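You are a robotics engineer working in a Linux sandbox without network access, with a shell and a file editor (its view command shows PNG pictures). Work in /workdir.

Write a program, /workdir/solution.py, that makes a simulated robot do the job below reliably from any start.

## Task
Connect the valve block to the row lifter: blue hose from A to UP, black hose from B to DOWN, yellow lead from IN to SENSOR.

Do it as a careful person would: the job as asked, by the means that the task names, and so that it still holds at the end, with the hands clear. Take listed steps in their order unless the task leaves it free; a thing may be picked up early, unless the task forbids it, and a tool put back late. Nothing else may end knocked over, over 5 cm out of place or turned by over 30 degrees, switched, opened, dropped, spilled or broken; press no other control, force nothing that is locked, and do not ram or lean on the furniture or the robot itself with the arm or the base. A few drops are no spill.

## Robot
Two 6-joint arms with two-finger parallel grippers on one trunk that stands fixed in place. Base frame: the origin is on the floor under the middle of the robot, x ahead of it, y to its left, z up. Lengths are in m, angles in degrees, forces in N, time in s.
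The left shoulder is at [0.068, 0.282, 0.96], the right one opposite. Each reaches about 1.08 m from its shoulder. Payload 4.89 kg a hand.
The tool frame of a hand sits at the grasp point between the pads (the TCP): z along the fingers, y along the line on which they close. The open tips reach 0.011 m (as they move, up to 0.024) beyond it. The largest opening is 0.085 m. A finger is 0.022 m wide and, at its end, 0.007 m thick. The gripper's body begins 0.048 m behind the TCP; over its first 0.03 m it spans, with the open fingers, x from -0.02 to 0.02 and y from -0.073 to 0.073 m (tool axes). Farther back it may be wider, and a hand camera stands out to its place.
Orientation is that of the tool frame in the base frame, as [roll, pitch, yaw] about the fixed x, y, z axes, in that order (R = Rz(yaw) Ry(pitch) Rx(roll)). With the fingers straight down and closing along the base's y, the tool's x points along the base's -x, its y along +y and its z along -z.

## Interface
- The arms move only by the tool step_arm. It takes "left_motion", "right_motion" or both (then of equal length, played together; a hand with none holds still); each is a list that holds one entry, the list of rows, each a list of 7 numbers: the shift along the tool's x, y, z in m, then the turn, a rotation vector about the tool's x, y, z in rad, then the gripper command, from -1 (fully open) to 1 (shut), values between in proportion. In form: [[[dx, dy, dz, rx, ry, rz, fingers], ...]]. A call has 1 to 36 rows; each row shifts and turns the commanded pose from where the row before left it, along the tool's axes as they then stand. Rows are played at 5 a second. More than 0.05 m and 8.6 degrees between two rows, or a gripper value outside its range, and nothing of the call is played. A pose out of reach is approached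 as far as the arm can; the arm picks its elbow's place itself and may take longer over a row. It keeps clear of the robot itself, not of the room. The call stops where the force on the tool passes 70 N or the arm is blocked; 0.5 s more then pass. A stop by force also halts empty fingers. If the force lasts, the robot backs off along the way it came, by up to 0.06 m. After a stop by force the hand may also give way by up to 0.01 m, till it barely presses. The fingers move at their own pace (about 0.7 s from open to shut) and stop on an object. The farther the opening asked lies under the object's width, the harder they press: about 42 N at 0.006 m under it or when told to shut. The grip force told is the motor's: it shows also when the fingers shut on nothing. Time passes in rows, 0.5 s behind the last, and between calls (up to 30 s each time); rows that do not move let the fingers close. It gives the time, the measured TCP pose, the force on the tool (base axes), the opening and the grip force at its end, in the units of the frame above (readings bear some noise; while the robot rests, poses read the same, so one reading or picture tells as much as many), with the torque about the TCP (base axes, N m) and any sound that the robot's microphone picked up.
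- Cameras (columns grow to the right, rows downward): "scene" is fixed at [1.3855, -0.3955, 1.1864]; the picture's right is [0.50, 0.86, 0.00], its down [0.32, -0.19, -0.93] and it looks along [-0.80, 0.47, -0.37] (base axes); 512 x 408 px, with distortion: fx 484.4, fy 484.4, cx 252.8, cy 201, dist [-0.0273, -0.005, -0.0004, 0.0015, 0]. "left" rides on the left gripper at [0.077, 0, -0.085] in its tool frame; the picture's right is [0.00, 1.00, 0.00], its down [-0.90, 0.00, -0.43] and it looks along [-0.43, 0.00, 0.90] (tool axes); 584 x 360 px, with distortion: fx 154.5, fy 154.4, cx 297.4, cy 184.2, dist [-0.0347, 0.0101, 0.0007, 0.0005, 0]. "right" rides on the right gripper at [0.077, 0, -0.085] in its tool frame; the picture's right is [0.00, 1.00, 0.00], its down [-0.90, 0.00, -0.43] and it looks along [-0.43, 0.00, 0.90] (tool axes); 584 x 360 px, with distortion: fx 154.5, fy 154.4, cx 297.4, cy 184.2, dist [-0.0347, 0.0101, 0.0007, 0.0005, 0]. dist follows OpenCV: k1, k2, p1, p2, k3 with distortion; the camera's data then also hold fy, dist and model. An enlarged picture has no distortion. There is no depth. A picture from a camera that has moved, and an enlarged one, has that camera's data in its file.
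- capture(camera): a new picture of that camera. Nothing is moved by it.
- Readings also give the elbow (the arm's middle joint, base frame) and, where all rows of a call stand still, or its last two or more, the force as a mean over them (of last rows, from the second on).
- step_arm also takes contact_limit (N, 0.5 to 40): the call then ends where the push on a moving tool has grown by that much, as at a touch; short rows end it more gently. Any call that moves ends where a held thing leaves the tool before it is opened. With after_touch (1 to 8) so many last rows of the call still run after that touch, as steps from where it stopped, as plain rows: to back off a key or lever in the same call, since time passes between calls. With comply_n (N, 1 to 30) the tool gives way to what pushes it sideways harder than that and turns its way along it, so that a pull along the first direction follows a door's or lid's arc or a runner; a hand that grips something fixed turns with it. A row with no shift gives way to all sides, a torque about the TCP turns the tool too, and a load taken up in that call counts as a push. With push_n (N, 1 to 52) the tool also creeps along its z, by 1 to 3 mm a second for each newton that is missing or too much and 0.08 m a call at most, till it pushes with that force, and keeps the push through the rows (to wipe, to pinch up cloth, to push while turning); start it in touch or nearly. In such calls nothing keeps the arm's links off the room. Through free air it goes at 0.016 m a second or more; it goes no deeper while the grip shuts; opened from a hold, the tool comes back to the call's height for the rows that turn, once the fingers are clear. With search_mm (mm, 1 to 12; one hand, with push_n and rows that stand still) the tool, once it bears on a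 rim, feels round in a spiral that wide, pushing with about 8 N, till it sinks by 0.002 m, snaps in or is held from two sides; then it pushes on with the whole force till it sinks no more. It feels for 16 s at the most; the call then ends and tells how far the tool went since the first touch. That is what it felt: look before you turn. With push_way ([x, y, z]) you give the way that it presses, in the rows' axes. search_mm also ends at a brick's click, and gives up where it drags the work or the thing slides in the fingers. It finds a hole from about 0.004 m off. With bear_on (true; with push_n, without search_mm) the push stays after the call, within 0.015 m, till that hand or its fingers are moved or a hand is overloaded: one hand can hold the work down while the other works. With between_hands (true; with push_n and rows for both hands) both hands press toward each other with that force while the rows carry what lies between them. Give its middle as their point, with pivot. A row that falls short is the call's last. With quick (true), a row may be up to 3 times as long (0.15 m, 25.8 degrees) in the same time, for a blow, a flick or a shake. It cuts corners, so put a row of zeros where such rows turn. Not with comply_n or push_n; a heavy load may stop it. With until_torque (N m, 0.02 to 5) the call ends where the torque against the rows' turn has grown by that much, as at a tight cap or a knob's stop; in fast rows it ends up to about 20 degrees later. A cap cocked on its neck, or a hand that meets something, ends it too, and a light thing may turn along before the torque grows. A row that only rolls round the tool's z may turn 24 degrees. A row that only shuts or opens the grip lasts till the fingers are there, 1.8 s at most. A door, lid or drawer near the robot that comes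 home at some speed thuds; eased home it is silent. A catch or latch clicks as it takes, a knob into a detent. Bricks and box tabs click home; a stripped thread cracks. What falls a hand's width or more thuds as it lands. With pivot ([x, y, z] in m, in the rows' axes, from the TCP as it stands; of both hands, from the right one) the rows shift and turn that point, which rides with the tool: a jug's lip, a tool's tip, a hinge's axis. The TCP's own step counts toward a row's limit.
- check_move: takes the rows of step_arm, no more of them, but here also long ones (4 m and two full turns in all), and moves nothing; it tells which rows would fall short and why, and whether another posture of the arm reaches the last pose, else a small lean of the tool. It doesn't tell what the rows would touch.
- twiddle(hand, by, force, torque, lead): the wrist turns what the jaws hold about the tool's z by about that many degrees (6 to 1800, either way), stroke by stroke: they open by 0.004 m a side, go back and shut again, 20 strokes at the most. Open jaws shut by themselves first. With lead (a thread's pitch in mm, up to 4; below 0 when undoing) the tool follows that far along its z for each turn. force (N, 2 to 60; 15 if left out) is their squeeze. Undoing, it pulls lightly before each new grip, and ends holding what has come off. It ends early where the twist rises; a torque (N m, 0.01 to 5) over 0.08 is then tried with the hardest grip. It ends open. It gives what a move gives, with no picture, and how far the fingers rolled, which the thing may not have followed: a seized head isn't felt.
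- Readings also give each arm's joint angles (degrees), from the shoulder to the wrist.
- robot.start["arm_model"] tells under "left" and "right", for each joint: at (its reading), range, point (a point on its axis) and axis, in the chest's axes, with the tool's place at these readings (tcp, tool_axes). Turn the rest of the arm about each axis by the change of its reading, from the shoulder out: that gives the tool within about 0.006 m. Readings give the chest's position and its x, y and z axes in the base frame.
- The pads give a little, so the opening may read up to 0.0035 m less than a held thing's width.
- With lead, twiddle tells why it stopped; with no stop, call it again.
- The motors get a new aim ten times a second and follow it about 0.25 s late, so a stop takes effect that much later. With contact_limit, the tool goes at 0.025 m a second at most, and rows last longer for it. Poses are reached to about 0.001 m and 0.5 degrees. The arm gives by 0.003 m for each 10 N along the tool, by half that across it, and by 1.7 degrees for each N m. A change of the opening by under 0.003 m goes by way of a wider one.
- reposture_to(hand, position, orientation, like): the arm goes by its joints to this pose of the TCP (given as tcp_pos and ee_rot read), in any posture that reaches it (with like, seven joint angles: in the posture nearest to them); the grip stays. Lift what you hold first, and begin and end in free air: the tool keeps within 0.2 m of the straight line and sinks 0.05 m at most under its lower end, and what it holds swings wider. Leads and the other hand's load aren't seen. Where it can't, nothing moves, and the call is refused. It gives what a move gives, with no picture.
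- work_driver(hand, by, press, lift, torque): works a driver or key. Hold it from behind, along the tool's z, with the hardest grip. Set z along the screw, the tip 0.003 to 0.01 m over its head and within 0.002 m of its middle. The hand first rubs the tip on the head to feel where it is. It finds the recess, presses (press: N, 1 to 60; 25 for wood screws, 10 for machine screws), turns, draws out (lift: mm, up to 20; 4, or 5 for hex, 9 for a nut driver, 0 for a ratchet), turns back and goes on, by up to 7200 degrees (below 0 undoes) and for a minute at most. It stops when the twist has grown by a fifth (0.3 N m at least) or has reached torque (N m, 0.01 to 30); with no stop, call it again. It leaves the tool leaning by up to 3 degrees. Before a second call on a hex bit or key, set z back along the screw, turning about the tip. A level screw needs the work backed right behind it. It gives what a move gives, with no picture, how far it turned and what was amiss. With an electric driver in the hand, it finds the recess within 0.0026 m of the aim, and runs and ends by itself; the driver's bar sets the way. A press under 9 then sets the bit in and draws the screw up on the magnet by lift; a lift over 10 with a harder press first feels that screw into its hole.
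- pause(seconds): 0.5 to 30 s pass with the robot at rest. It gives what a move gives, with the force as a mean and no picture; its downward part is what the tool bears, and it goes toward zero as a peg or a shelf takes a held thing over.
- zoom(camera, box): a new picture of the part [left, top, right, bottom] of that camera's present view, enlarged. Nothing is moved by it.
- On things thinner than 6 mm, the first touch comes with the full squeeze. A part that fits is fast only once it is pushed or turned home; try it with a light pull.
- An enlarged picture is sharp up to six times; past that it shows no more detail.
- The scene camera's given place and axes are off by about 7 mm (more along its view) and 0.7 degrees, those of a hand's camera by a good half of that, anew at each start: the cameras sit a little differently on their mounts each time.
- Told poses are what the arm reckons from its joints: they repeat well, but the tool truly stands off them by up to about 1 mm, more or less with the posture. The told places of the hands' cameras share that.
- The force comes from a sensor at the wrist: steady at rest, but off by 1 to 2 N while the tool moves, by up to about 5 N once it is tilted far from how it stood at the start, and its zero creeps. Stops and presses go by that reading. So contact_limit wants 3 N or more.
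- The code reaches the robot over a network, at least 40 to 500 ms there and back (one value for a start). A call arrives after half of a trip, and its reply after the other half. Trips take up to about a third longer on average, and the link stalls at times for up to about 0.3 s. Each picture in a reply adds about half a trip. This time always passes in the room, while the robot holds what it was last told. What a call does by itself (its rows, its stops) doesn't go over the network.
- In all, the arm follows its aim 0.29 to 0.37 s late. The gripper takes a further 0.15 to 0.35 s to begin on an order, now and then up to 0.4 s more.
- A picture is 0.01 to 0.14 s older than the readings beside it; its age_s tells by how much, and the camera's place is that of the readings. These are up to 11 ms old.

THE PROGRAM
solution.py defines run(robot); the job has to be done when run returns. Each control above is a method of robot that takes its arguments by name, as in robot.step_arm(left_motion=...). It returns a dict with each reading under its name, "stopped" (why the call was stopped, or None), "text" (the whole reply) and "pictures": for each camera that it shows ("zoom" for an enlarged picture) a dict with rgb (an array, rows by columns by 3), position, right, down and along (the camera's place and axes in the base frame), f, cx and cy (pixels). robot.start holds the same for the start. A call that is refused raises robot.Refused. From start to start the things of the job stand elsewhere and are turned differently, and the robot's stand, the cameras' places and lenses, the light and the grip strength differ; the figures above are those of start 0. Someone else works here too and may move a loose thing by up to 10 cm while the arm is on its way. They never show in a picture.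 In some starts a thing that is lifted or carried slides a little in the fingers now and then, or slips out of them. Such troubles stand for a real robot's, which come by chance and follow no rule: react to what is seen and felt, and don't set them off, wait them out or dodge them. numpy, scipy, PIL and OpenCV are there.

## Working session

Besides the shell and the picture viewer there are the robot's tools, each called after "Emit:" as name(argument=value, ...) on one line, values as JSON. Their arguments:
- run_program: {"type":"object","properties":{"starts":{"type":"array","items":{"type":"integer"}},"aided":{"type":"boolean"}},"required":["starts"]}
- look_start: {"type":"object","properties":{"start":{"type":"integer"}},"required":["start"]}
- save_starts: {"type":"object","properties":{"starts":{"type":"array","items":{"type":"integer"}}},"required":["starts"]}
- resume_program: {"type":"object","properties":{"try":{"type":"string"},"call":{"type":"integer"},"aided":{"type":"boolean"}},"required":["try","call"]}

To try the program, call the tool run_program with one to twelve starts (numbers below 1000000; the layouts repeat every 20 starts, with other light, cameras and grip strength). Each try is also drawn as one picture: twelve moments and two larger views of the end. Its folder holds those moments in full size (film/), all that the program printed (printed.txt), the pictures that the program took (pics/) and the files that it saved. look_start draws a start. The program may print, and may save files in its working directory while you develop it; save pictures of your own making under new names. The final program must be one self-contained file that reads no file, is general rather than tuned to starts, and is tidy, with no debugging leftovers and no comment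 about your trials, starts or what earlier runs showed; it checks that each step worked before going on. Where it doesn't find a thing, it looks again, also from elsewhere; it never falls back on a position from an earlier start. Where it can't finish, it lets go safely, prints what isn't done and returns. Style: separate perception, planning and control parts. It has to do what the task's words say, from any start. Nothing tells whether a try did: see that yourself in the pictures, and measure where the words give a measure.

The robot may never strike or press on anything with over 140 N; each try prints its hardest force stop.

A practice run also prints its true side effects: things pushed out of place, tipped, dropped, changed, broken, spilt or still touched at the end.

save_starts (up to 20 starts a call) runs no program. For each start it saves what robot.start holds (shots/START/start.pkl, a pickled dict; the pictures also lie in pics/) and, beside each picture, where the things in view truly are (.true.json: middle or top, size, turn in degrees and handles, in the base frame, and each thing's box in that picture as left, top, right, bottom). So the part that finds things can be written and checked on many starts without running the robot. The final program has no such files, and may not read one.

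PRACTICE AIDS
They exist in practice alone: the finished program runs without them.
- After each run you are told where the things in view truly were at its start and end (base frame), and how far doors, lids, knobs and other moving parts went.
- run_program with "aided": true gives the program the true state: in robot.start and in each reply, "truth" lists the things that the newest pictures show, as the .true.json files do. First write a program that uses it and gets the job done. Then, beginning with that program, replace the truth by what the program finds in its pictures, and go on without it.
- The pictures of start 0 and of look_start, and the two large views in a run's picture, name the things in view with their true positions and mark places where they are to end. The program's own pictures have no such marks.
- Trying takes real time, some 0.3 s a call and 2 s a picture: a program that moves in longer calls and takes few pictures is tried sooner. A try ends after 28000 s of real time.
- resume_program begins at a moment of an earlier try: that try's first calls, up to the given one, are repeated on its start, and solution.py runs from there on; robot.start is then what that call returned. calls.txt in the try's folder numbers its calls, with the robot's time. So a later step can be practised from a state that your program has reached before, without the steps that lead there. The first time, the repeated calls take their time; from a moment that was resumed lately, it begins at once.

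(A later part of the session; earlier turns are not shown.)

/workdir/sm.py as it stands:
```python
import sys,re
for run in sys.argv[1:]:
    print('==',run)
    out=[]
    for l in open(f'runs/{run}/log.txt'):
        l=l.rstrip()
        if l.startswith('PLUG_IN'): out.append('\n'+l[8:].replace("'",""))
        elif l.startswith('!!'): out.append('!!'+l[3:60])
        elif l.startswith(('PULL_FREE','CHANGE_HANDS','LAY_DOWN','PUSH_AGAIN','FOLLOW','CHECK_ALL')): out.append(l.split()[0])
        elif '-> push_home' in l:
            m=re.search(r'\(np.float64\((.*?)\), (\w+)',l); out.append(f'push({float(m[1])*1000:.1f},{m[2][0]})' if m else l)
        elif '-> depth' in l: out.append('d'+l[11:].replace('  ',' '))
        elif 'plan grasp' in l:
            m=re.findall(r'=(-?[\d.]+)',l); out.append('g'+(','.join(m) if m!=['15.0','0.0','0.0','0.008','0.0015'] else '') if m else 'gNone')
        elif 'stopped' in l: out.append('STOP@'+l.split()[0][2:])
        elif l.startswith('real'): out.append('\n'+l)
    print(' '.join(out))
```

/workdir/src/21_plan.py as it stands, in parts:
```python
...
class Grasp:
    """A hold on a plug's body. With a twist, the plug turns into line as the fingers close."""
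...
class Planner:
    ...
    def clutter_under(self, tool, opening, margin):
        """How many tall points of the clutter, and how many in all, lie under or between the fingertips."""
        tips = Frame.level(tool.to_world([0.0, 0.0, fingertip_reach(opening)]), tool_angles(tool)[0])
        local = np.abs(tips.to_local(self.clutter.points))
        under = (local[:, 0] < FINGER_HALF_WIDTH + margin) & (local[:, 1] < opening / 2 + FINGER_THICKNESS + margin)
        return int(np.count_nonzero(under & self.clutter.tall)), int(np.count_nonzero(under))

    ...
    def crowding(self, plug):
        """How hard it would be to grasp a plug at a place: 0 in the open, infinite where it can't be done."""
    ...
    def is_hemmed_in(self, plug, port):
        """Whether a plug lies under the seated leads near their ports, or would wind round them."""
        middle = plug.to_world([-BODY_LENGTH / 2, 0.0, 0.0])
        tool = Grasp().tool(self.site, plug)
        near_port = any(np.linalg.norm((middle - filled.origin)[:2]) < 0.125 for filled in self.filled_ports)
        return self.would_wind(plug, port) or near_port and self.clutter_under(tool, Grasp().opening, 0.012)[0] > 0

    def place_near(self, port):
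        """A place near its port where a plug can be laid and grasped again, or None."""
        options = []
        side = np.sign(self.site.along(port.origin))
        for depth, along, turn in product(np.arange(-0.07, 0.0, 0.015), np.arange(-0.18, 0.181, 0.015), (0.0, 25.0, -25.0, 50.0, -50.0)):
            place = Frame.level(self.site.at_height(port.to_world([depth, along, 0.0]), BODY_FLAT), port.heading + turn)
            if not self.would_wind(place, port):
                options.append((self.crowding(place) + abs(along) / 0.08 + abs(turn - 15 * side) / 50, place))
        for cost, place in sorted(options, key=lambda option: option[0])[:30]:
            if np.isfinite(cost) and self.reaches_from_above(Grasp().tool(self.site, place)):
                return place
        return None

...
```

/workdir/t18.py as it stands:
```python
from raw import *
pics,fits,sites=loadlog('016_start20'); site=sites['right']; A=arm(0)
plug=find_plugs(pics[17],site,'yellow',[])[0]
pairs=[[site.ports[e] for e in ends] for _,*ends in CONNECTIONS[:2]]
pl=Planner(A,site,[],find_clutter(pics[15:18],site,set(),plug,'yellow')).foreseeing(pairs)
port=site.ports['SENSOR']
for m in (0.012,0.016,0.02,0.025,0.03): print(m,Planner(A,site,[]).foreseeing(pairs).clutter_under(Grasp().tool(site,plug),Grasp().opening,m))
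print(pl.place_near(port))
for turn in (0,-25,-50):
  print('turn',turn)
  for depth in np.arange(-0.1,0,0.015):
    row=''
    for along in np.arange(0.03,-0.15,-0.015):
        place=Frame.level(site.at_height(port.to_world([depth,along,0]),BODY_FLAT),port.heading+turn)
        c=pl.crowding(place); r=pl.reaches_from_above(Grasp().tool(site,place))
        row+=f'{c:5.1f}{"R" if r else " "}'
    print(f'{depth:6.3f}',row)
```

```bash
cd /workdir && rm -rf src_v4a && cp -r src src_v4a && python3 - <<'E'
import re
p='src/21_plan.py'; s=open(p).read()
s=s.replace("self.clutter_under(tool, Grasp().opening, 0.012)[0] > 0","self.clutter_under(tool, Grasp().opening, 0.018)[0] > 0")
s=s.replace("product(np.arange(-0.07, 0.0, 0.015), np.arange(-0.18","product(np.arange(-0.1, 0.0, 0.015), np.arange(-0.18")
s=s.replace("""                options.append((self.crowding(place) + abs(along) / 0.08 + abs(turn - 15 * side) / 50, place))
        for cost, place in sorted(options, key=lambda option: option[0])[:30]:""","""                awkward = abs(along) / 0.08 + abs(turn - 15 * side) / 50 + max(-0.07 - depth, 0) / 0.03
                options.append((self.crowding(place) + awkward, place))
        for cost, place in sorted(options, key=lambda option: option[0])[:120]:""")
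open(p,'w').write(s)
E
./build.sh d_log.py && time python3 t18.py | head -8; diff src_v4a/21_plan.py src/21_plan.py
```

```text
0.012 (0, 0)
0.016 (8, 8)
0.02 (26, 26)
0.025 (34, 34)
0.03 (42, 42)
Frame(origin=array([0.90432784, 0.07547622, 0.72668771]), axes=array([[ 0.42739082, -0.90406697,  0.        ],
       [ 0.90406697,  0.42739082,  0.        ],
       [ 0.        ,  0.        ,  1.        ]]))
192c192
<         return self.would_wind(plug, port) or near_port and self.clutter_under(tool, Grasp().opening, 0.012)[0] > 0
---
>         return self.would_wind(plug, port) or near_port and self.clutter_under(tool, Grasp().opening, 0.018)[0] > 0
198c198
<         for depth, along, turn in product(np.arange(-0.07, 0.0, 0.015), np.arange(-0.18, 0.181, 0.015), (0.0, 25.0, -25.0, 50.0, -50.0)):
---
>         for depth, along, turn in product(np.arange(-0.1, 0.0, 0.015), np.arange(-0.18, 0.181, 0.015), (0.0, 25.0, -25.0, 50.0, -50.0)):
201,202c201,203
<                 options.append((self.crowding(place) + abs(along) / 0.08 + abs(turn - 15 * side) / 50, place))
<         for cost, place in sorted(options, key=lambda option: option[0])[:30]:
---
>                 awkward = abs(along) / 0.08 + abs(turn - 15 * side) / 50 + max(-0.07 - depth, 0) / 0.03
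>                 options.append((self.crowding(place) + awkward, place))
>         for cost, place in sorted(options, key=lambda option: option[0])[:120]:
real	0m5.184s
user	0m5.258s
sys	0m0.237s
```

Emit:
run_program(starts=[40,42,69,72,55,57,43,45,47,48])

```text
start 40: the program ran to its end; ended at 966 s after 555 calls; force stops 0; side effects: none; picture: runs/018_start40/film.png
truly, at the start (base frame, m): blue air hose middle [0.767, 0.051, 0.722]; blue hose plug middle [0.533, 0.103, 0.727], turned 53.0 degrees; blue hose plug middle [1.004, 0.078, 0.727], turned -59.0 degrees; black air hose middle [0.712, -0.031, 0.723]; black hose plug middle [0.476, 0.017, 0.727], turned 57.0 degrees; black hose plug middle [0.95, 0.004, 0.727], turned -58.0 degrees; yellow sensor lead middle [0.627, -0.01, 0.722]; yellow lead plug middle [0.403, -0.026, 0.727], turned 57.0 degrees; yellow lead plug middle [0.857, 0.058, 0.727], turned -59.0 degrees; hook-up chart middle [0.651, 0.364, 0.853], turned 12.0 degrees
truly, at the end (base frame, m): blue air hose middle [0.674, 0.058, 0.734]; blue hose plug middle [0.486, 0.136, 0.758], turned 2.0 degrees; blue hose plug middle [0.854, 0.135, 0.758], turned -2.0 degrees; black air hose middle [0.677, 0.026, 0.734]; black hose plug middle [0.535, 0.136, 0.758], turned 0.0 degrees; black hose plug middle [0.805, 0.136, 0.758], turned 0.0 degrees; yellow sensor lead middle [0.761, 0.043, 0.744]; yellow lead plug middle [0.586, 0.135, 0.758], turned 2.0 degrees; yellow lead plug middle [0.905, 0.136, 0.758], turned 0.0 degrees
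Laying the black plug for B aside: the right hand did not arrive: out of reach
The black plug no longer looks home in DOWN
All six plugs are home.

start 42: the program ran to its end; ended at 683 s after 386 calls; force stops 0; side effects: none; picture: runs/018_start42/film.png
truly, at the start (base frame, m): blue air hose middle [0.771, -0.108, 0.722]; blue hose plug middle [0.629, 0.084, 0.727], turned 12.0 degrees; blue hose plug middle [0.969, -0.243, 0.727], turned -100.0 degrees; black air hose middle [0.619, 0.074, 0.723]; black hose plug middle [0.51, 0.289, 0.727], turned 4.0 degrees; black hose plug middle [0.798, -0.084, 0.727], turned -108.0 degrees; yellow sensor lead middle [0.643, -0.032, 0.723]; yellow lead plug middle [0.489, 0.151, 0.727], turned 16.0 degrees; yellow lead plug middle [0.848, -0.156, 0.728], turned -97.0 degrees; hook-up chart middle [0.875, 0.272, 0.853], turned -48.0 degrees
truly, at the end (base frame, m): blue air hose middle [0.655, -0.01, 0.734]; blue hose plug middle [0.581, 0.177, 0.758], turned -45.0 degrees; blue hose plug middle [0.841, -0.084, 0.758], turned -46.0 degrees; black air hose middle [0.623, -0.019, 0.737]; black hose plug middle [0.616, 0.142, 0.758], turned -45.0 degrees; black hose plug middle [0.807, -0.049, 0.758], turned -45.0 degrees; yellow sensor lead middle [0.695, -0.075, 0.74]; yellow lead plug middle [0.651, 0.107, 0.758], turned -45.0 degrees; yellow lead plug middle [0.877, -0.12, 0.758], turned -45.0 degrees
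All six plugs are home.

start 69: the program ran to its end; ended at 1018 s after 511 calls; force stops 0; side effects: none; picture: runs/018_start69/film.png
truly, at the start (base frame, m): blue air hose middle [0.568, -0.032, 0.723]; blue hose plug middle [0.412, 0.149, 0.727], turned 16.0 degrees; blue hose plug middle [0.775, -0.153, 0.728], turned -96.0 degrees; black air hose middle [0.728, -0.111, 0.726]; black hose plug middle [0.571, 0.074, 0.727], turned 18.0 degrees; black hose plug middle [0.938, -0.222, 0.727], turned -95.0 degrees; yellow sensor lead middle [0.645, -0.059, 0.722]; yellow lead plug middle [0.502, 0.133, 0.727], turned 12.0 degrees; yellow lead plug middle [0.842, -0.194, 0.727], turned -100.0 degrees; hook-up chart middle [0.806, 0.264, 0.853], turned -32.0 degrees
truly, at the end (base frame, m): blue air hose middle [0.618, -0.048, 0.736]; blue hose plug middle [0.545, 0.142, 0.758], turned -45.0 degrees; blue hose plug middle [0.807, -0.12, 0.758], turned -46.0 degrees; black air hose middle [0.602, -0.042, 0.734]; black hose plug middle [0.58, 0.107, 0.758], turned -45.0 degrees; black hose plug middle [0.771, -0.084, 0.758], turned -45.0 degrees; yellow sensor lead middle [0.659, -0.119, 0.737]; yellow lead plug middle [0.842, -0.155, 0.758], turned -45.0 degrees; yellow lead plug middle [0.616, 0.071, 0.758], turned -45.0 degrees
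The yellow plug for IN: the fingers hold no plug: they stand 11.2 mm apart
The yellow plug for IN: the fingers hold no plug: they stand 12.8 mm apart
All six plugs are home.

start 72: the program ran to its end; ended at 563 s after 325 calls; force stops 0; side effects: none; picture: runs/018_start72/film.png
truly, at the start (base frame, m): blue air hose middle [0.686, -0.104, 0.723]; blue hose plug middle [0.588, 0.115, 0.727], turned 1.0 degrees; blue hose plug middle [0.847, -0.271, 0.727], turned -103.0 degrees; black air hose middle [0.637, -0.077, 0.722]; black hose plug middle [0.496, 0.123, 0.727], turned 26.0 degrees; black hose plug middle [0.817, -0.206, 0.727], turned -84.0 degrees; yellow sensor lead middle [0.568, -0.035, 0.724]; yellow lead plug middle [0.389, 0.128, 0.727], turned 29.0 degrees; yellow lead plug middle [0.787, -0.12, 0.728], turned -82.0 degrees; hook-up chart middle [0.872, 0.231, 0.853], turned -35.0 degrees
truly, at the end (base frame, m): blue air hose middle [0.658, -0.007, 0.735]; blue hose plug middle [0.581, 0.177, 0.758], turned -45.0 degrees; blue hose plug middle [0.842, -0.084, 0.758], turned -45.0 degrees; black air hose middle [0.632, -0.031, 0.736]; black hose plug middle [0.616, 0.142, 0.758], turned -45.0 degrees; black hose plug middle [0.807, -0.049, 0.758], turned -45.0 degrees; yellow sensor lead middle [0.692, -0.077, 0.74]; yellow lead plug middle [0.651, 0.107, 0.758], turned -45.0 degrees; yellow lead plug middle [0.878, -0.12, 0.758], turned -45.0 degrees
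All six plugs are home.

start 55: the program ran to its end; ended at 631 s after 331 calls; force stops 0; side effects: none; picture: runs/018_start55/film.png
truly, at the start (base frame, m): blue air hose middle [0.544, -0.107, 0.722]; blue hose plug middle [0.41, 0.092, 0.727], turned 9.0 degrees; blue hose plug middle [0.735, -0.251, 0.727], turned -103.0 degrees; black air hose middle [0.723, -0.087, 0.722]; black hose plug middle [0.585, 0.109, 0.727], turned 11.0 degrees; black hose plug middle [0.917, -0.226, 0.727], turned -101.0 degrees; yellow sensor lead middle [0.557, 0.016, 0.722]; yellow lead plug middle [0.434, 0.221, 0.727], turned 7.0 degrees; yellow lead plug middle [0.741, -0.137, 0.727], turned -105.0 degrees; hook-up chart middle [0.839, 0.228, 0.853], turned -57.0 degrees
truly, at the end (base frame, m): blue air hose middle [0.655, -0.01, 0.737]; blue hose plug middle [0.581, 0.177, 0.758], turned -45.0 degrees; blue hose plug middle [0.842, -0.084, 0.758], turned -45.0 degrees; black air hose middle [0.648, -0.007, 0.737]; black hose plug middle [0.616, 0.142, 0.758], turned -45.0 degrees; black hose plug middle [0.807, -0.049, 0.758], turned -45.0 degrees; yellow sensor lead middle [0.689, -0.067, 0.736]; yellow lead plug middle [0.651, 0.107, 0.758], turned -45.0 degrees; yellow lead plug middle [0.878, -0.12, 0.758], turned -45.0 degrees
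The black plug for DOWN: the fingers hold no cable: they stand 0.7 mm apart
All six plugs are home.

start 57: the program ran to its end; ended at 604 s after 297 calls; force stops 0; side effects: none; picture: runs/018_start57/film.png
truly, at the start (base frame, m): blue air hose middle [0.52, -0.052, 0.722]; blue hose plug middle [0.389, 0.149, 0.727], turned 9.0 degrees; blue hose plug middle [0.709, -0.198, 0.727], turned -103.0 degrees; black air hose middle [0.646, -0.075, 0.722]; black hose plug middle [0.487, 0.104, 0.727], turned 17.0 degrees; black hose plug middle [0.854, -0.192, 0.727], turned -95.0 degrees; yellow sensor lead middle [0.615, 0.009, 0.722]; yellow lead plug middle [0.46, 0.189, 0.727], turned 12.0 degrees; yellow lead plug middle [0.799, -0.14, 0.727], turned -100.0 degrees; hook-up chart middle [0.876, 0.199, 0.853], turned -36.0 degrees
truly, at the end (base frame, m): blue air hose middle [0.616, 0.025, 0.741]; blue hose plug middle [0.545, 0.213, 0.758], turned -45.0 degrees; blue hose plug middle [0.807, -0.049, 0.758], turned -45.0 degrees; black air hose middle [0.596, 0.002, 0.736]; black hose plug middle [0.58, 0.177, 0.758], turned -45.0 degrees; black hose plug middle [0.771, -0.014, 0.758], turned -45.0 degrees; yellow sensor lead middle [0.663, -0.047, 0.735]; yellow lead plug middle [0.616, 0.142, 0.758], turned -45.0 degrees; yellow lead plug middle [0.842, -0.084, 0.758], turned -45.0 degrees
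All six plugs are home.

start 43: the program ran to its end; ended at 583 s after 303 calls; force stops 0; side effects: none; picture: runs/018_start43/film.png
truly, at the start (base frame, m): blue air hose middle [0.743, -0.069, 0.722]; blue hose plug middle [0.588, 0.113, 0.727], turned 16.0 degrees; blue hose plug middle [0.95, -0.19, 0.727], turned -96.0 degrees; black air hose middle [0.594, 0.032, 0.723]; black hose plug middle [0.444, 0.22, 0.727], turned 17.0 degrees; black hose plug middle [0.796, -0.095, 0.727], turned -98.0 degrees; yellow sensor lead middle [0.637, -0.016, 0.724]; yellow lead plug middle [0.513, 0.182, 0.727], turned 2.0 degrees; yellow lead plug middle [0.827, -0.166, 0.727], turned -109.0 degrees
truly, at the end (base frame, m): blue air hose middle [0.655, -0.01, 0.734]; blue hose plug middle [0.581, 0.177, 0.758], turned -45.0 degrees; blue hose plug middle [0.842, -0.085, 0.758], turned -45.0 degrees; black air hose middle [0.632, -0.034, 0.736]; black hose plug middle [0.616, 0.142, 0.758], turned -45.0 degrees; black hose plug middle [0.807, -0.049, 0.758], turned -45.0 degrees; yellow sensor lead middle [0.691, -0.065, 0.735]; yellow lead plug middle [0.651, 0.107, 0.758], turned -45.0 degrees; yellow lead plug middle [0.877, -0.12, 0.758], turned -45.0 degrees
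The blue plug for A: the fingers hold no plug: they stand 0.0 mm apart
All six plugs are home.

start 45: the program ran to its end; ended at 590 s after 304 calls; force stops 0; side effects: none; picture: runs/018_start45/film.png
truly, at the start (base frame, m): blue air hose middle [0.47, -0.161, 0.722]; blue hose plug middle [0.347, 0.044, 0.727], turned 6.0 degrees; blue hose plug middle [0.653, -0.315, 0.727], turned -106.0 degrees; black air hose middle [0.565, -0.136, 0.722]; black hose plug middle [0.427, 0.059, 0.727], turned 11.0 degrees; black hose plug middle [0.759, -0.276, 0.727], turned -101.0 degrees; yellow sensor lead middle [0.543, -0.048, 0.722]; yellow lead plug middle [0.409, 0.15, 0.727], turned 7.0 degrees; yellow lead plug middle [0.721, -0.204, 0.727], turned -105.0 degrees; hook-up chart middle [0.843, 0.21, 0.853], turned -44.0 degrees
truly, at the end (base frame, m): blue air hose middle [0.586, -0.079, 0.735]; blue hose plug middle [0.51, 0.107, 0.758], turned -45.0 degrees; blue hose plug middle [0.771, -0.155, 0.758], turned -45.0 degrees; black air hose middle [0.56, -0.103, 0.736]; black hose plug middle [0.545, 0.071, 0.758], turned -45.0 degrees; black hose plug middle [0.736, -0.12, 0.758], turned -45.0 degrees; yellow sensor lead middle [0.643, -0.148, 0.735]; yellow lead plug middle [0.581, 0.036, 0.758], turned -45.0 degrees; yellow lead plug middle [0.807, -0.19, 0.758], turned -45.0 degrees
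The black plug for DOWN: the fingers hold no plug: they stand 0.0 mm apart
All six plugs are home.

start 47: the program ran to its end; ended at 768 s after 427 calls; force stops 0; side effects: none; picture: runs/018_start47/film.png
truly, at the start (base frame, m): blue air hose middle [0.549, -0.089, 0.722]; blue hose plug middle [0.43, 0.119, 0.727], turned 5.0 degrees; blue hose plug middle [0.729, -0.246, 0.727], turned -107.0 degrees; black air hose middle [0.628, -0.07, 0.723]; black hose plug middle [0.512, 0.127, 0.728], turned -6.0 degrees; black hose plug middle [0.828, -0.203, 0.727], turned -104.0 degrees; yellow sensor lead middle [0.581, 0.012, 0.722]; yellow lead plug middle [0.44, 0.203, 0.727], turned 10.0 degrees; yellow lead plug middle [0.777, -0.129, 0.727], turned -104.0 degrees; hook-up chart middle [0.9, 0.266, 0.853], turned -53.0 degrees
truly, at the end (base frame, m): blue air hose middle [0.656, -0.01, 0.741]; blue hose plug middle [0.581, 0.177, 0.758], turned -45.0 degrees; blue hose plug middle [0.842, -0.084, 0.757], turned -45.0 degrees; black air hose middle [0.656, -0.039, 0.733]; black hose plug middle [0.616, 0.142, 0.758], turned -45.0 degrees; black hose plug middle [0.807, -0.049, 0.757], turned -45.0 degrees; yellow sensor lead middle [0.696, -0.068, 0.738]; yellow lead plug middle [0.651, 0.107, 0.758], turned -45.0 degrees; yellow lead plug middle [0.877, -0.12, 0.758], turned -44.0 degrees
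The black plug no longer looks home in DOWN
All six plugs are home.

start 48: the program ran to its end; ended at 499 s after 269 calls; force stops 0; side effects: none; picture: runs/018_start48/film.png
truly, at the start (base frame, m): blue air hose middle [0.592, 0.042, 0.725]; blue hose plug middle [0.456, 0.242, 0.727], turned 10.0 degrees; blue hose plug middle [0.787, -0.095, 0.727], turned -102.0 degrees; black air hose middle [0.612, -0.074, 0.722]; black hose plug middle [0.486, 0.13, 0.727], turned 7.0 degrees; black hose plug middle [0.797, -0.225, 0.727], turned -105.0 degrees; yellow sensor lead middle [0.676, -0.035, 0.722]; yellow lead plug middle [0.546, 0.166, 0.727], turned 8.0 degrees; yellow lead plug middle [0.864, -0.183, 0.727], turned -104.0 degrees
truly, at the end (base frame, m): blue air hose middle [0.657, -0.011, 0.737]; blue hose plug middle [0.581, 0.177, 0.758], turned -45.0 degrees; blue hose plug middle [0.842, -0.084, 0.758], turned -45.0 degrees; black air hose middle [0.631, -0.033, 0.736]; black hose plug middle [0.616, 0.142, 0.758], turned -45.0 degrees; black hose plug middle [0.807, -0.049, 0.758], turned -45.0 degrees; yellow sensor lead middle [0.694, -0.062, 0.736]; yellow lead plug middle [0.651, 0.107, 0.758], turned -45.0 degrees; yellow lead plug middle [0.877, -0.12, 0.758], turned -45.0 degrees
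All six plugs are home.
```

```bash
cd /workdir && ls runs | grep 018 && python3 sm.py 018_start40 018_start42 018_start69 018_start72 018_start55 018_start57 018_start43 018_start45 018_start47 018_start48
```

```text
018_start40
018_start42
018_start43
018_start45
018_start47
018_start48
018_start55
018_start57
018_start69
018_start72
== 018_start40
g LAY_DOWN STOP@83.9 g8.0,0.0,0.0,0.008,0.0045 LAY_DOWN STOP@128.6 
[blue, A] g15.0,-24.0,0.0,0.008,0.0015 push(0.1,T) d[ 1.  0.2 -0.4] 
[blue, UP] g22.0,0.0,0.0,0.008,0.0015 push(0.9,T) d[ 1.4 0. -0.6] 
[black, B] g push(0.2,T) d[ 0.9 0.1 -0.4] 
[black, DOWN] g push(0.3,T) d[ 0.8 0.2 -0.7] 
[yellow, IN] g push(0.6,T) d[ 1.  0.1 -0.7] 
[yellow, SENSOR] gNone gNone PULL_FREE STOP@427.5 STOP@432.0 
[yellow, SENSOR] FOLLOW_LEAD PULL_FREE STOP@480.2 STOP@489.6 
[yellow, SENSOR] FOLLOW_LEAD PULL_FREE STOP@538.8 STOP@543.8 
[yellow, SENSOR] gNone gNone PULL_FREE STOP@567.7 STOP@572.3 
[yellow, SENSOR] gNone gNone PULL_FREE STOP@598.2 STOP@602.8 
[yellow, SENSOR] gNone gNone PULL_FREE STOP@625.4 STOP@630.0 
[yellow, SENSOR] gNone gNone PULL_FREE STOP@653.7 STOP@658.5 
[yellow, SENSOR] gNone gNone PULL_FREE STOP@681.8 STOP@686.3 
[yellow, SENSOR] gNone gNone PULL_FREE STOP@710.5 STOP@715.6 
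[yellow, SENSOR] gNone gNone PULL_FREE STOP@757.8 STOP@767.3 CHECK_ALL d[-0.4 -0.2 0.1] d[-0.9 0.2 -0.8] d[ 1.2 0.3 -0.7] d[ 0.3 -0.1 -0.5] d[ 0.7 0. -0.3] 
[black, DOWN] d[-1.1 0.1 -0.5] PUSH_AGAIN push(0.4,F) d[ 0.8 0.2 -0.6] 
[yellow, SENSOR] gNone gNone PULL_FREE STOP@845.8 STOP@854.7 
[yellow, SENSOR] g push(0.6,T) d[ 1.2 -0.1 -0.3] CHECK_ALL d[ 1.2 -0.3 -0.3] d[-0.2 -0.2 -0.4] d[ 1.  0.2 -0.6] d[ 0.9 0.3 -0.6] d[ 0.4 0.3 -0.7] d[ 0.4 -0.2 -0.2] 
real 1444 from 16:24:34 cpu 77 rss 230
== 018_start42
g LAY_DOWN g15.0,24.0,0.0,0.008,0.0015 LAY_DOWN 
[blue, A] g15.0,-12.0,0.0,0.004,0.0045 push(0.3,T) d[ 0.9 0.2 -0.6] 
[blue, UP] g15.0,24.0,0.0,0.008,0.0015 push(0.6,T) d[ 1.  0.2 -0.3] 
[black, B] g push(1.5,T) d[ 0.9 0.2 -0.7] 
[black, DOWN] g15.0,12.0,0.0,0.008,0.0015 push(0.4,T) d[ 0.9 0.3 -0.4] 
[yellow, IN] g15.0,24.0,0.0,0.008,0.0015 push(1.3,T) d[ 1.1 0.2 -0.7] 
[yellow, SENSOR] gNone gNone PULL_FREE STOP@431.1 STOP@436.0 
[yellow, SENSOR] gNone gNone PULL_FREE STOP@475.9 STOP@480.8 
[yellow, SENSOR] FOLLOW_LEAD PULL_FREE STOP@534.6 
[yellow, SENSOR] gNone gNone PULL_FREE STOP@566.7 
[yellow, SENSOR] g push(1.1,T) d[ 0.8 0.4 -0.3] CHECK_ALL d[ 0.8 0.2 -0.1] d[ 1.  0.1 -0.6] d[ 1.  0.2 -0.3] d[ 1.4 0.3 -1. ] d[ 0.4 0.2 -0.6] d[ 1.  0.2 -0.7] 
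real 1106 from 16:24:16 cpu 49 rss 192
== 018_start69
g15.0,-12.0,0.0,0.008,0.0015 LAY_DOWN g15.0,-24.0,0.0,0.008,0.0015 LAY_DOWN gNone PULL_FREE STOP@186.8 
[blue, A] g push(1.5,T) d[ 0.7 0.1 -0.4] 
[blue, UP] g8.0,0.0,0.0,0.008,0.0045 push(1.5,T) d[ 0.6 -0. -0.3] 
[black, B] g push(1.2,T) d[ 0.5 -0.1 -0.4] 
[black, DOWN] gNone g8.0,24.0,0.011,0.008,0.0045 g8.0,24.0,0.011,0.008,0.0045 LAY_DOWN 
[black, DOWN] g push(1.5,T) d[ 0.7 -0.2 -0.6] 
[yellow, IN] g8.0,12.0,0.005,0.008,0.0045 !!pick_up the fingers hold no plug: they stand 11.2 mm apar !!plug_in the fingers hold no plug: they stand 11.2 mm apar 
[yellow, IN] gNone g8.0,0.0,0.011,0.008,0.0045 g8.0,0.0,0.011,0.008,0.0045 !!pick_up the fingers hold no plug: they stand 12.8 mm apar !!plug_in the fingers hold no plug: they stand 12.8 mm apar 
[yellow, IN] PULL_FREE STOP@705.5 
[yellow, IN] g push(1.7,T) d[ 0.8 0.1 -0.4] 
[yellow, SENSOR] FOLLOW_LEAD PULL_FREE STOP@876.1 
[yellow, SENSOR] g8.0,0.0,0.0,0.008,0.0045 push(1.6,T) d[ 0.5 0.2 -0.3] CHECK_ALL d[ 0.6 -0. -0.7] d[ 0.4 0.1 -0.4] d[ 0.7 -0.1 -0.4] d[ 0.7 0. -0.4] d[ 0.7 0.2 -0.7] d[ 0.7 -0.1 -0.3] 
real 1489 from 16:24:15 cpu 65 rss 229
== 018_start72
g LAY_DOWN g LAY_DOWN 
[blue, A] g push(0.5,T) d[ 1. -0. -0.6] 
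[blue, UP] gNone gNone PULL_FREE STOP@217.1 
[blue, UP] g8.0,0.0,0.0,0.008,0.0045 push(0.4,T) d[ 0.8 -0.1 -0.7] 
[black, B] g push(0.2,T) d[ 1.3 0.2 -1.3] 
[black, DOWN] g15.0,0.0,0.005,0.008,0.0015 push(0.3,T) d[ 1.2 -0.1 -1. ] 
[yellow, IN] g push(1.0,T) d[ 0.6 0.3 -0.4] 
[yellow, SENSOR] gNone gNone PULL_FREE STOP@462.4 
[yellow, SENSOR] g push(1.2,T) d[ 0.5 0. -0.4] CHECK_ALL d[ 0.6 -0. -0.5] d[ 0.5 0.1 -0.3] d[ 1.1 -0.1 -1. ] d[ 1.3 0.1 -1.1] d[ 0.9 0.3 -0.5] d[ 0.4 0. -0.4] 
real 943 from 16:24:53 cpu 43 rss 190
== 018_start55
g LAY_DOWN STOP@88.3 g15.0,-12.0,0.0,0.008,0.0015 LAY_DOWN 
[blue, A] g push(0.4,T) d[ 1.2 0.1 -0.6] 
[blue, UP] g push(0.2,T) d[ 1.1 0.4 -0.6] 
[black, B] gNone g15.0,0.0,-0.013,0.004,0.0015 g15.0,0.0,-0.013,0.004,0.0015 LAY_DOWN 
[black, B] g push(0.5,T) d[ 1.6 0.2 -1.2] 
[black, DOWN] gNone gNone PULL_FREE STOP@385.1 !!pull_free the fingers hold no cable: they stand 0.7 mm ap !!plug_in the fingers hold no cable: they stand 0.7 mm apar 
[black, DOWN] gNone gNone PULL_FREE STOP@411.6 
[black, DOWN] g push(0.2,T) d[ 1.7 0.1 -0.9] 
[yellow, IN] g22.0,0.0,0.0,0.004,0.0015 push(1.1,T) d[ 0.3 -0.2 -0.1] 
[yellow, SENSOR] g push(0.1,T) d[ 0.6 -0. -0.5] CHECK_ALL d[ 0.5 0.2 -0.5] d[ 0.5 -0. -0.4] d[ 1.7 -0.1 -0.9] d[ 1.8 -0. -1.3] d[ 0.6 0.2 -0.4] d[ 0.9 -0.2 -0.9] 
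real 1057 from 16:24:36 cpu 48 rss 201
== 018_start57
g LAY_DOWN 
[blue, A] g push(1.3,T) d[ 0.5 0.1 -0.5] 
[blue, UP] g push(1.1,T) d[ 0.8 0.1 -0.7] 
[black, B] g push(1.8,T) d[ 0.5 0.3 -0.1] 
[black, DOWN] gNone g15.0,0.0,-0.013,0.008,0.0015 g15.0,0.0,-0.013,0.008,0.0015 LAY_DOWN 
[black, DOWN] g push(1.1,T) d[ 0.5 0.1 -0.6] 
[yellow, IN] gNone gNone PULL_FREE STOP@422.8 
[yellow, IN] g8.0,0.0,0.0,0.008,0.0045 push(1.1,T) d[ 0.9 0. -0.3] 
[yellow, SENSOR] g push(1.2,T) d[ 0.8 0.2 -0.7] CHECK_ALL d[ 0.7 0.2 -0.4] d[ 0.7 0.1 -0.5] d[ 0.1 0.1 -0.6] d[ 0.4 0. -0.4] d[ 0.4 0. -0.7] d[ 0.6 0.2 -0.1] 
real 961 from 16:24:16 cpu 40 rss 179
== 018_start43
g LAY_DOWN g8.0,12.0,0.0,0.008,0.0045 LAY_DOWN 
[blue, A] g15.0,-12.0,0.0,0.008,0.0015 STOP@163.4 !!carry the fingers hold no plug: they stand 0.0 mm apart !!plug_in the fingers hold no plug: they stand 0.0 mm apart 
[blue, A] g15.0,-12.0,0.0,0.008,0.0015 push(0.5,T) d[ 0.9 0.1 -1. ] 
[blue, UP] g22.0,24.0,0.005,0.004,0.0015 push(-11.5,F) STOP@273.0 push(2.3,T) d[ 1.  0. -0.7] 
[black, B] g push(0.5,T) d[ 0.9 0. -1.1] 
[black, DOWN] g push(0.8,T) d[ 0.8 0. -0.7] 
[yellow, IN] gNone g15.0,24.0,0.011,0.004,0.0015 g15.0,24.0,0.011,0.004,0.0015 LAY_DOWN STOP@420.6 
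[yellow, IN] g push(0.5,T) d[ 0.5 -0.1 -0.4] 
[yellow, SENSOR] g push(0.5,T) d[ 0.1 0. -0.2] CHECK_ALL d[ 0.2 -0. -0.3] d[ 0.2 0.2 -0.4] d[ 0.8 -0. -0.6] d[ 0.9 0.1 -1. ] d[ 0.2 -0. -0.8] d[ 0.7 0.2 -0.4] 
real 1006 from 16:24:16 cpu 45 rss 177
== 018_start45
g LAY_DOWN 
[blue, A] g push(0.9,T) d[ 1.4 -0.2 -0.7] 
[blue, UP] g push(0.3,T) d[ 1.2 -0.1 -0.9] 
[black, B] g push(1.3,T) d[ 1.3 0.1 -0.8] 
[black, DOWN] g8.0,24.0,0.005,0.008,0.0045 STOP@314.6 !!carry the fingers hold no plug: they stand 0.0 mm apart !!plug_in the fingers hold no plug: they stand 0.0 mm apart 
[black, DOWN] g8.0,0.0,0.0,0.008,0.0045 push(0.1,T) d[ 1.3 0.1 -0.7] 
[yellow, IN] gNone gNone PULL_FREE STOP@403.3 
[yellow, IN] g push(0.7,T) d[ 0.5 0.2 -0.5] 
[yellow, SENSOR] g push(-0.5,T) d[ 0.1 0.1 -0.3] CHECK_ALL d[ 0.1 0. -0.3] d[ 0.6 -0.1 -0.4] d[ 1.4 0.3 -1. ] d[ 1.6 0.1 -1.3] d[ 0.9 0.1 -0.7] d[ 1.4 -0.1 -0.7] 
real 930 from 16:24:54 cpu 39 rss 177
== 018_start47
g LAY_DOWN STOP@83.8 g LAY_DOWN g LAY_DOWN STOP@178.4 
[blue, A] g push(1.7,T) d[ 1.1 0. -0.4] 
[blue, UP] g push(1.9,T) d[ 0.8 0.1 -0.7] 
[black, B] g push(1.8,T) d[ 1.3 -0. -0.9] 
[black, DOWN] g8.0,0.0,0.0,0.008,0.0045 push(1.3,T) d[ 0.8 0. -0.9] 
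[yellow, IN] g push(1.7,T) d[ 1. -0. -0.4] 
[yellow, SENSOR] gNone gNone PULL_FREE STOP@492.1 STOP@496.6 
[yellow, SENSOR] gNone gNone PULL_FREE STOP@526.2 STOP@530.8 
[yellow, SENSOR] gNone gNone PULL_FREE STOP@556.1 
[yellow, SENSOR] g push(4.6,T) d[-0.9 0.1 -0.2] 
[yellow, SENSOR] d[-1.  0. -0.2] PUSH_AGAIN push(0.2,F) d[ 0.4 -0.1 -0.2] CHECK_ALL d[ 0.1 0.1 -0.3] d[ 0.5 0.1 -0.4] d[-1.6 0. -0.9] d[ 1.2 0. -0.9] d[ 0.3 0.2 -0.6] d[ 0.9 -0.2 -0.4] 
[black, DOWN] d[-1.7 0.2 -0.8] PUSH_AGAIN push(-0.1,F) d[ 1.3 -0.1 -1.2] CHECK_ALL d[ 0.2 0. -0.2] d[ 0.4 -0.1 -0.6] d[ 1.2 -0.1 -1.4] d[ 1.3 -0.1 -0.9] d[ 0.1 0.2 -0.9] d[ 0.9 0.1 -0.5] 
real 1253 from 16:24:36 cpu 61 rss 185
== 018_start48
g22.0,-12.0,0.0,0.008,0.0015 LAY_DOWN 
[blue, A] g push(0.6,T) d[ 0.8 0. -0.6] 
[blue, UP] g push(0.6,T) d[ 0.7 0.1 -0.4] 
[black, B] g push(1.2,T) d[ 1.1 0.2 -0.7] 
[black, DOWN] g push(0.6,T) d[ 0.8 0.1 -0.5] 
[yellow, IN] g15.0,24.0,0.0,0.008,0.0015 push(1.1,T) d[ 0.8 0. -0.5] 
[yellow, SENSOR] g15.0,12.0,0.0,0.008,0.0015 push(0.7,T) d[ 0.7 -0. -0.3] CHECK_ALL d[ 0.8 0.1 -0.3] d[ 1.  0.1 -0.6] d[ 0.7 0.2 -0.1] d[ 1.1 0. -0.5] d[ 0.8 0.2 -0.3] d[ 0.4 0.1 -0.3] 
real 824 from 16:24:36 cpu 35 rss 177
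```

```bash
cd /workdir && grep -n -E "find|plan|PULL_FREE|LAY_DOWN|trace|!!|MAKE_ROOM|PLUG_IN|stopped" runs/018_start40/log.txt | cut -c1-220 | head -120; cat t6.py
```

```text
17:MAKE_ROOM []
24:   find yellow pic 10 ['B(-169,302,7.5 h60)']
25:   find yellow pic 11 ['B(-84,-172,7.5 h-60)']
26:   find yellow pic 12 ['B(-85,-172,7.5 h-60)']
27:   plan is_hemmed_in True 0.0s
28:   plan place_near B(-41,65,7.5 h25) 1.6s
30:   find yellow pic 13 ['B(-169,301,7.5 h60)']
32:   plan grasp Grasp(tilt=15.0, twist=0.0, set_back=0.0, play=0.008, tips=0.0015) 0.4s
38:LAY_DOWN []
41:  t=83.9 r n=9 ['cont'] [-58.6, 56.7, 28.0] h=25.3 t=15.8 F=[0.3, -0.1, 0.8] gap=0.0172 miss=0.0 stopped in row 9 (right hand): the force on the tool changed by as much as was asked; the commanded pose now lies on the
51:   find yellow pic 15 ['B(-37,53,7.5 h-20)']
52:   find yellow pic 16 ['B(-78,-185,7.5 h-50)', 'B(-38,55,7.5 h-20)']
53:   find yellow pic 17 ['B(-78,-184,7.5 h-50)']
54:   plan is_hemmed_in True 0.0s
55:   plan place_near B(-84,-210,7.5 h-25) 1.8s
58:   find yellow pic 18 ['B(-77,-185,7.5 h-50)']
60:   plan grasp Grasp(tilt=8.0, twist=0.0, set_back=0.0, play=0.008, tips=0.0045) 0.5s
67:LAY_DOWN []
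70:  t=128.6 r n=9 ['cont'] [-101.5, -201.7, 32.0] h=-25.3 t=9.3 F=[0.5, -0.4, 1.2] gap=0.0164 miss=0.0 stopped in row 8 (right hand): the force on the tool changed by as much as was asked; the commanded pose now lies on
82:   find black pic 20 ['B(-125,230,7.5 h60)']
83:   find black pic 21 ['B(-137,-264,7.5 h-60)', 'B(-124,229,7.5 h60)']
84:   find black pic 22 ['B(-136,-266,7.5 h-60)']
85:   plan is_hemmed_in False 0.0s
86:   find black pic 20 ['B(-125,230,7.5 h60)']
87:   find black pic 21 ['B(-137,-264,7.5 h-60)', 'B(-124,229,7.5 h60)']
88:   find black pic 22 ['B(-136,-266,7.5 h-60)']
89:   plan is_hemmed_in False 0.0s
90:PLUG_IN ['blue', 'A']
93:   find blue pic 23 ['B(-38,168,7.5 h50)']
95:   find blue pic 24 ['B(-37,170,7.5 h50)']
97:   plan grasp Grasp(tilt=15.0, twist=-24.0, set_back=0.0, play=0.008, tips=0.0015) 0.2s
135:PLUG_IN ['blue', 'UP']
140:   find blue pic 28 ['B(-86,-233,7.5 h-80)']
143:   find blue pic 29 ['B(-86,-232,7.5 h-80)']
145:   plan grasp Grasp(tilt=22.0, twist=0.0, set_back=0.0, play=0.008, tips=0.0015) 0.2s
182:PLUG_IN ['black', 'B']
188:   find black pic 33 ['B(-125,230,7.5 h60)']
191:   find black pic 34 ['B(-125,229,7.5 h60)']
193:   plan grasp Grasp(tilt=15.0, twist=0.0, set_back=0.0, play=0.008, tips=0.0015) 0.3s
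232:PLUG_IN ['black', 'DOWN']
236:   find black pic 38 ['B(-140,-248,7.5 h-70)']
239:   find black pic 39 ['B(-139,-246,7.5 h-60)']
241:   plan grasp Grasp(tilt=15.0, twist=0.0, set_back=0.0, play=0.008, tips=0.0015) 0.3s
278:PLUG_IN ['yellow', 'IN']
284:   find yellow pic 43 ['B(-32,56,7.5 h-10)', 'B(-13,-83,7.5 h30)']
287:   find yellow pic 44 ['B(-31,58,7.5 h-10)', 'B(-11,-81,7.5 h30)']
290:   find yellow pic 45 ['B(-34,59,7.5 h-10)']
292:   plan grasp Grasp(tilt=15.0, twist=0.0, set_back=0.0, play=0.008, tips=0.0015) 0.2s
330:PLUG_IN ['yellow', 'SENSOR']
335:   find yellow pic 49 ['B(-9,-84,7.5 h20)']
337:   find yellow pic 50 ['B(-12,-84,7.5 h20)']
339:   plan grasp None 0.0s
340:   plan grasp None 0.1s
341:PULL_FREE ['yellow']
343:   trace pic 51 76
344:   plan pull None 0.1s
345:   plan pull ['B(-114,-101,25.2 h-179)', 'B(-256,-56,37.2 h169)'] 0.5s
348:  t=427.5 r n=12 ['cont'] [-113.9, -101.2, 29.4] h=1.5 t=5.0 F=[1.2, -0.4, 1.4] gap=0.018 miss=0.0 stopped in row 9 (right hand): the force on the tool changed by as much as was asked; the commanded pose now lies on 
351:  t=432.0 r n=34 ['cont'] [-120.1, -98.8, 38.0] h=0.6 t=5.3 F=[3.0, -0.5, 0.5] gap=0.0032 miss=0.0 stopped in row 6 (right hand): the force on the tool changed by as much as was asked; the commanded pose now lies on 
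358:PLUG_IN ['yellow', 'SENSOR']
363:   find yellow pic 52 []
366:   find yellow pic 53 ['B(-13,-110,7.5 h10)']
369:   find yellow pic 54 []
372:   find yellow pic 55 ['B(-12,-108,7.5 h10)']
374:   find yellow pic 56 []
377:   find yellow pic 57 []
379:   find yellow pic 58 ['B(-12,-107,7.5 h10)']
381:   find yellow pic 59 []
384:   trace pic 60 90
385:PULL_FREE ['yellow']
388:   trace pic 61 76
389:   plan pull ['B(-165,-38,25.2 h108)', 'B(-185,-3,37.2 h119)'] 0.3s
392:  t=480.2 r n=12 ['cont'] [-164.8, -38.3, 25.8] h=-72.0 t=5.2 F=[1.0, -0.5, 0.3] gap=0.018 miss=0.0 stopped in row 10 (right hand): the force on the tool changed by as much as was asked; the commanded pose now lies o
395:  t=489.6 r n=14 ['cont'] [-171.1, -26.1, 38.0] h=-66.9 t=4.9 F=[3.8, -1.7, -0.2] gap=0.0052 miss=0.0 stopped in row 8 (right hand): the force on the tool changed by as much as was asked; the commanded pose now lies 
402:PLUG_IN ['yellow', 'SENSOR']
407:   find yellow pic 62 ['B(-13,-122,7.5 h-10)']
410:   find yellow pic 63 []
412:   find yellow pic 64 ['B(-12,-119,7.5 h0)']
414:   find yellow pic 65 []
416:   find yellow pic 66 []
419:   find yellow pic 67 ['B(-11,-122,7.5 h-10)']
421:   find yellow pic 68 []
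424:   find yellow pic 69 []
427:   trace pic 70 89
428:PULL_FREE ['yellow']
430:   trace pic 71 76
431:   plan pull ['B(-155,-61,25.2 h128)', 'B(-190,-39,37.2 h139)'] 0.8s
434:  t=538.8 r n=12 ['cont'] [-155.1, -60.7, 25.9] h=-52.2 t=5.1 F=[0.9, -0.4, 0.7] gap=0.0184 miss=0.0 stopped in row 10 (right hand): the force on the tool changed by as much as was asked; the commanded pose now lies 
437:  t=543.8 r n=14 ['cont'] [-159.7, -56.6, 38.1] h=-48.8 t=5.4 F=[3.4, -1.3, 0.1] gap=0.0032 miss=0.0 stopped in row 7 (right hand): the force on the tool changed by as much as was asked; the commanded pose now lies o
444:PLUG_IN ['yellow', 'SENSOR']
449:   find yellow pic 72 ['B(-15,-126,7.5 h-10)']
451:   find yellow pic 73 ['B(-17,-127,7.5 h-10)']
453:   plan grasp None 0.1s
454:   plan grasp None 0.1s
455:PULL_FREE ['yellow']
457:   trace pic 74 76
458:   plan pull ['B(-125,-91,25.2 h154)', 'B(-259,-39,37.2 h159)'] 1.0s
460:  t=567.7 r n=12 ['cont'] [-125.9, -91.4, 25.6] h=-25.8 t=4.8 F=[0.5, 0.1, 0.6] gap=0.0176 miss=0.0 stopped in row 10 (right hand): the force on the tool changed by as much as was asked; the commanded pose now lies o
463:  t=572.3 r n=34 ['cont'] [-129.0, -88.5, 38.8] h=-25.1 t=5.6 F=[3.1, -1.0, 0.0] gap=0.004 miss=0.0 stopped in row 7 (right hand): the force on the tool changed by as much as was asked; the commanded pose now lies on
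470:PLUG_IN ['yellow', 'SENSOR']
475:   find yellow pic 75 ['B(-19,-144,7.5 h-20)']
477:   find yellow pic 76 ['B(-21,-143,7.5 h-20)']
479:   plan grasp None 0.0s
480:   plan grasp None 0.1s
481:PULL_FREE ['yellow']
484:   trace pic 77 76
485:   plan pull ['B(-125,-92,25.2 h165)', 'B(-233,-87,37.2 h166)'] 0.4s
488:  t=598.2 r n=12 ['cont'] [-124.6, -92.2, 25.9] h=-15.1 t=5.4 F=[0.7, 0.1, 0.6] gap=0.018 miss=0.0 stopped in row 11 (right hand): the force on the tool changed by as much as was asked; the commanded pose now lies on
491:  t=602.8 r n=27 ['cont'] [-128.9, -91.5, 38.7] h=-14.5 t=5.2 F=[3.0, -0.5, -0.4] gap=0.0032 miss=0.0 stopped in row 7 (right hand): the force on the tool changed by as much as was asked; the commanded pose now lies 
498:PLUG_IN ['yellow', 'SENSOR']
502:   find yellow pic 78 ['B(-23,-148,7.5 h-20)']
504:   find yellow pic 79 ['B(-24,-149,7.5 h-20)']
506:   plan grasp None 0.0s
507:   plan grasp None 0.2s
508:PULL_FREE ['yellow']
510:   trace pic 80 76
511:   plan pull ['B(-117,-94,25.2 h146)', 'B(-204,-35,37.2 h146)'] 0.3s
514:  t=625.4 r n=12 ['cont'] [-117.6, -93.2, 27.0] h=-33.6 t=5.1 F=[0.9, -0.3, 1.8] gap=0.0184 miss=0.0 stopped in row 11 (right hand): the force on the tool changed by as much as was asked; the commanded pose now lies 
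517:  t=630.0 r n=25 ['cont'] [-120.3, -91.0, 38.1] h=-33.5 t=5.4 F=[3.0, -0.9, -0.1] gap=0.0036 miss=0.0 stopped in row 5 (right hand): the force on the tool changed by as much as was asked; the commanded pose now lies 
524:PLUG_IN ['yellow', 'SENSOR']
from t2 import *
ims=[]
def add(run,ids):
    pics,fits,sites=loadlog(run)
    for i in ids:
        im=bgr(pics[i])[::-1,::-1].copy(); cv2.putText(im,f'{run[4:]} {i}',(5,20),0,.6,(0,0,255),2); ims.append(im)
import sys
for a in sys.argv[2:]:
    r,i=a.split(':'); add(r.replace('s','_start'),[int(x) for x in i.split(',')])
mont(ims,'v/a.png',int(sys.argv[1]),scale=0.8 if len(ims)>4 else 1)
```

View /workdir/runs/018_start40/film.png

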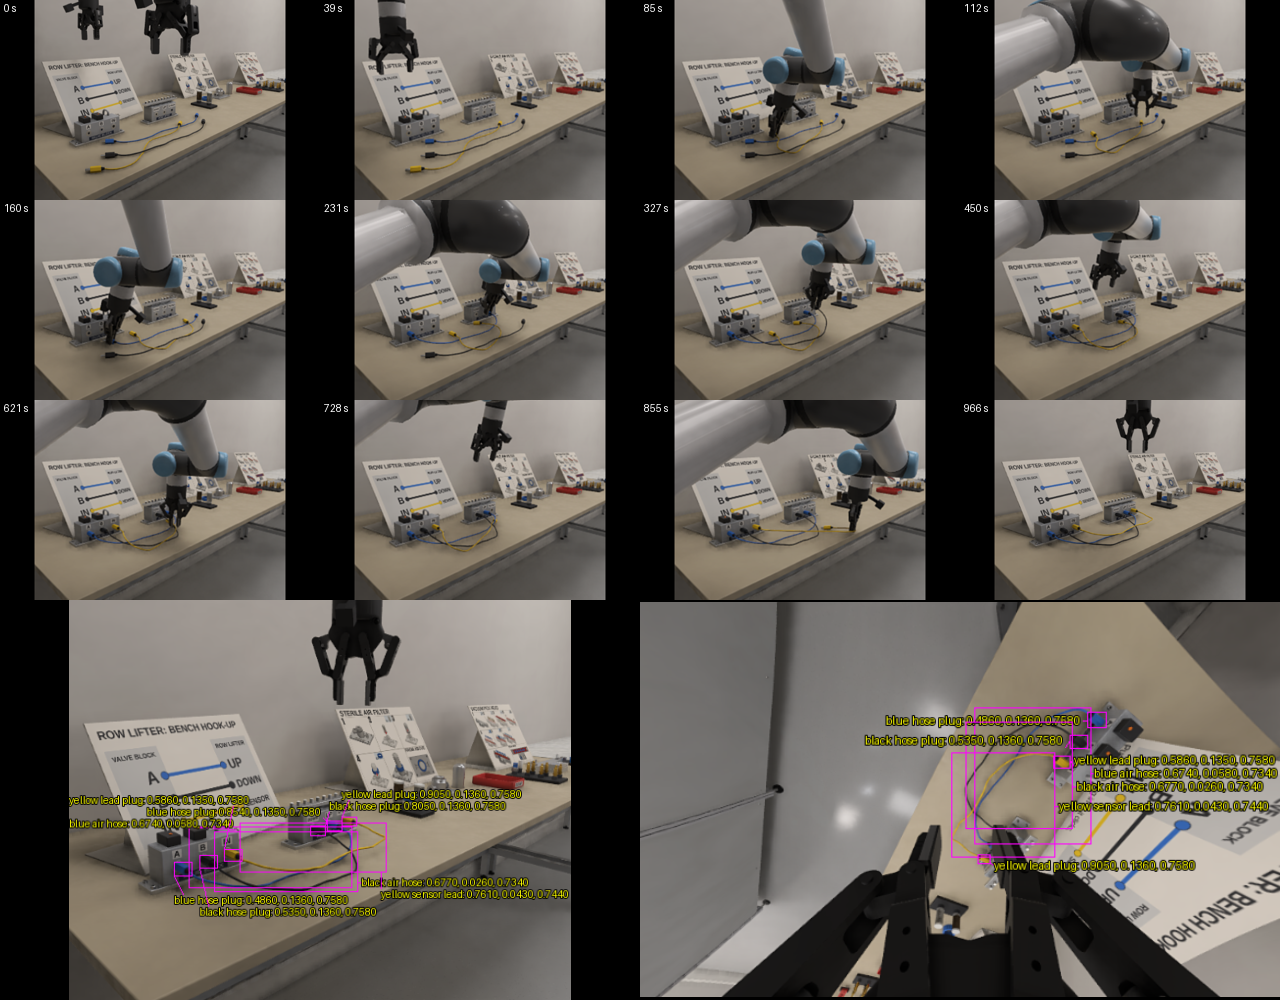

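```bash
cd /workdir && python3 t6.py 3 018s40:16,22,28,38,43,49,51,61,74,80,86,92
```

```text
(no output)
```

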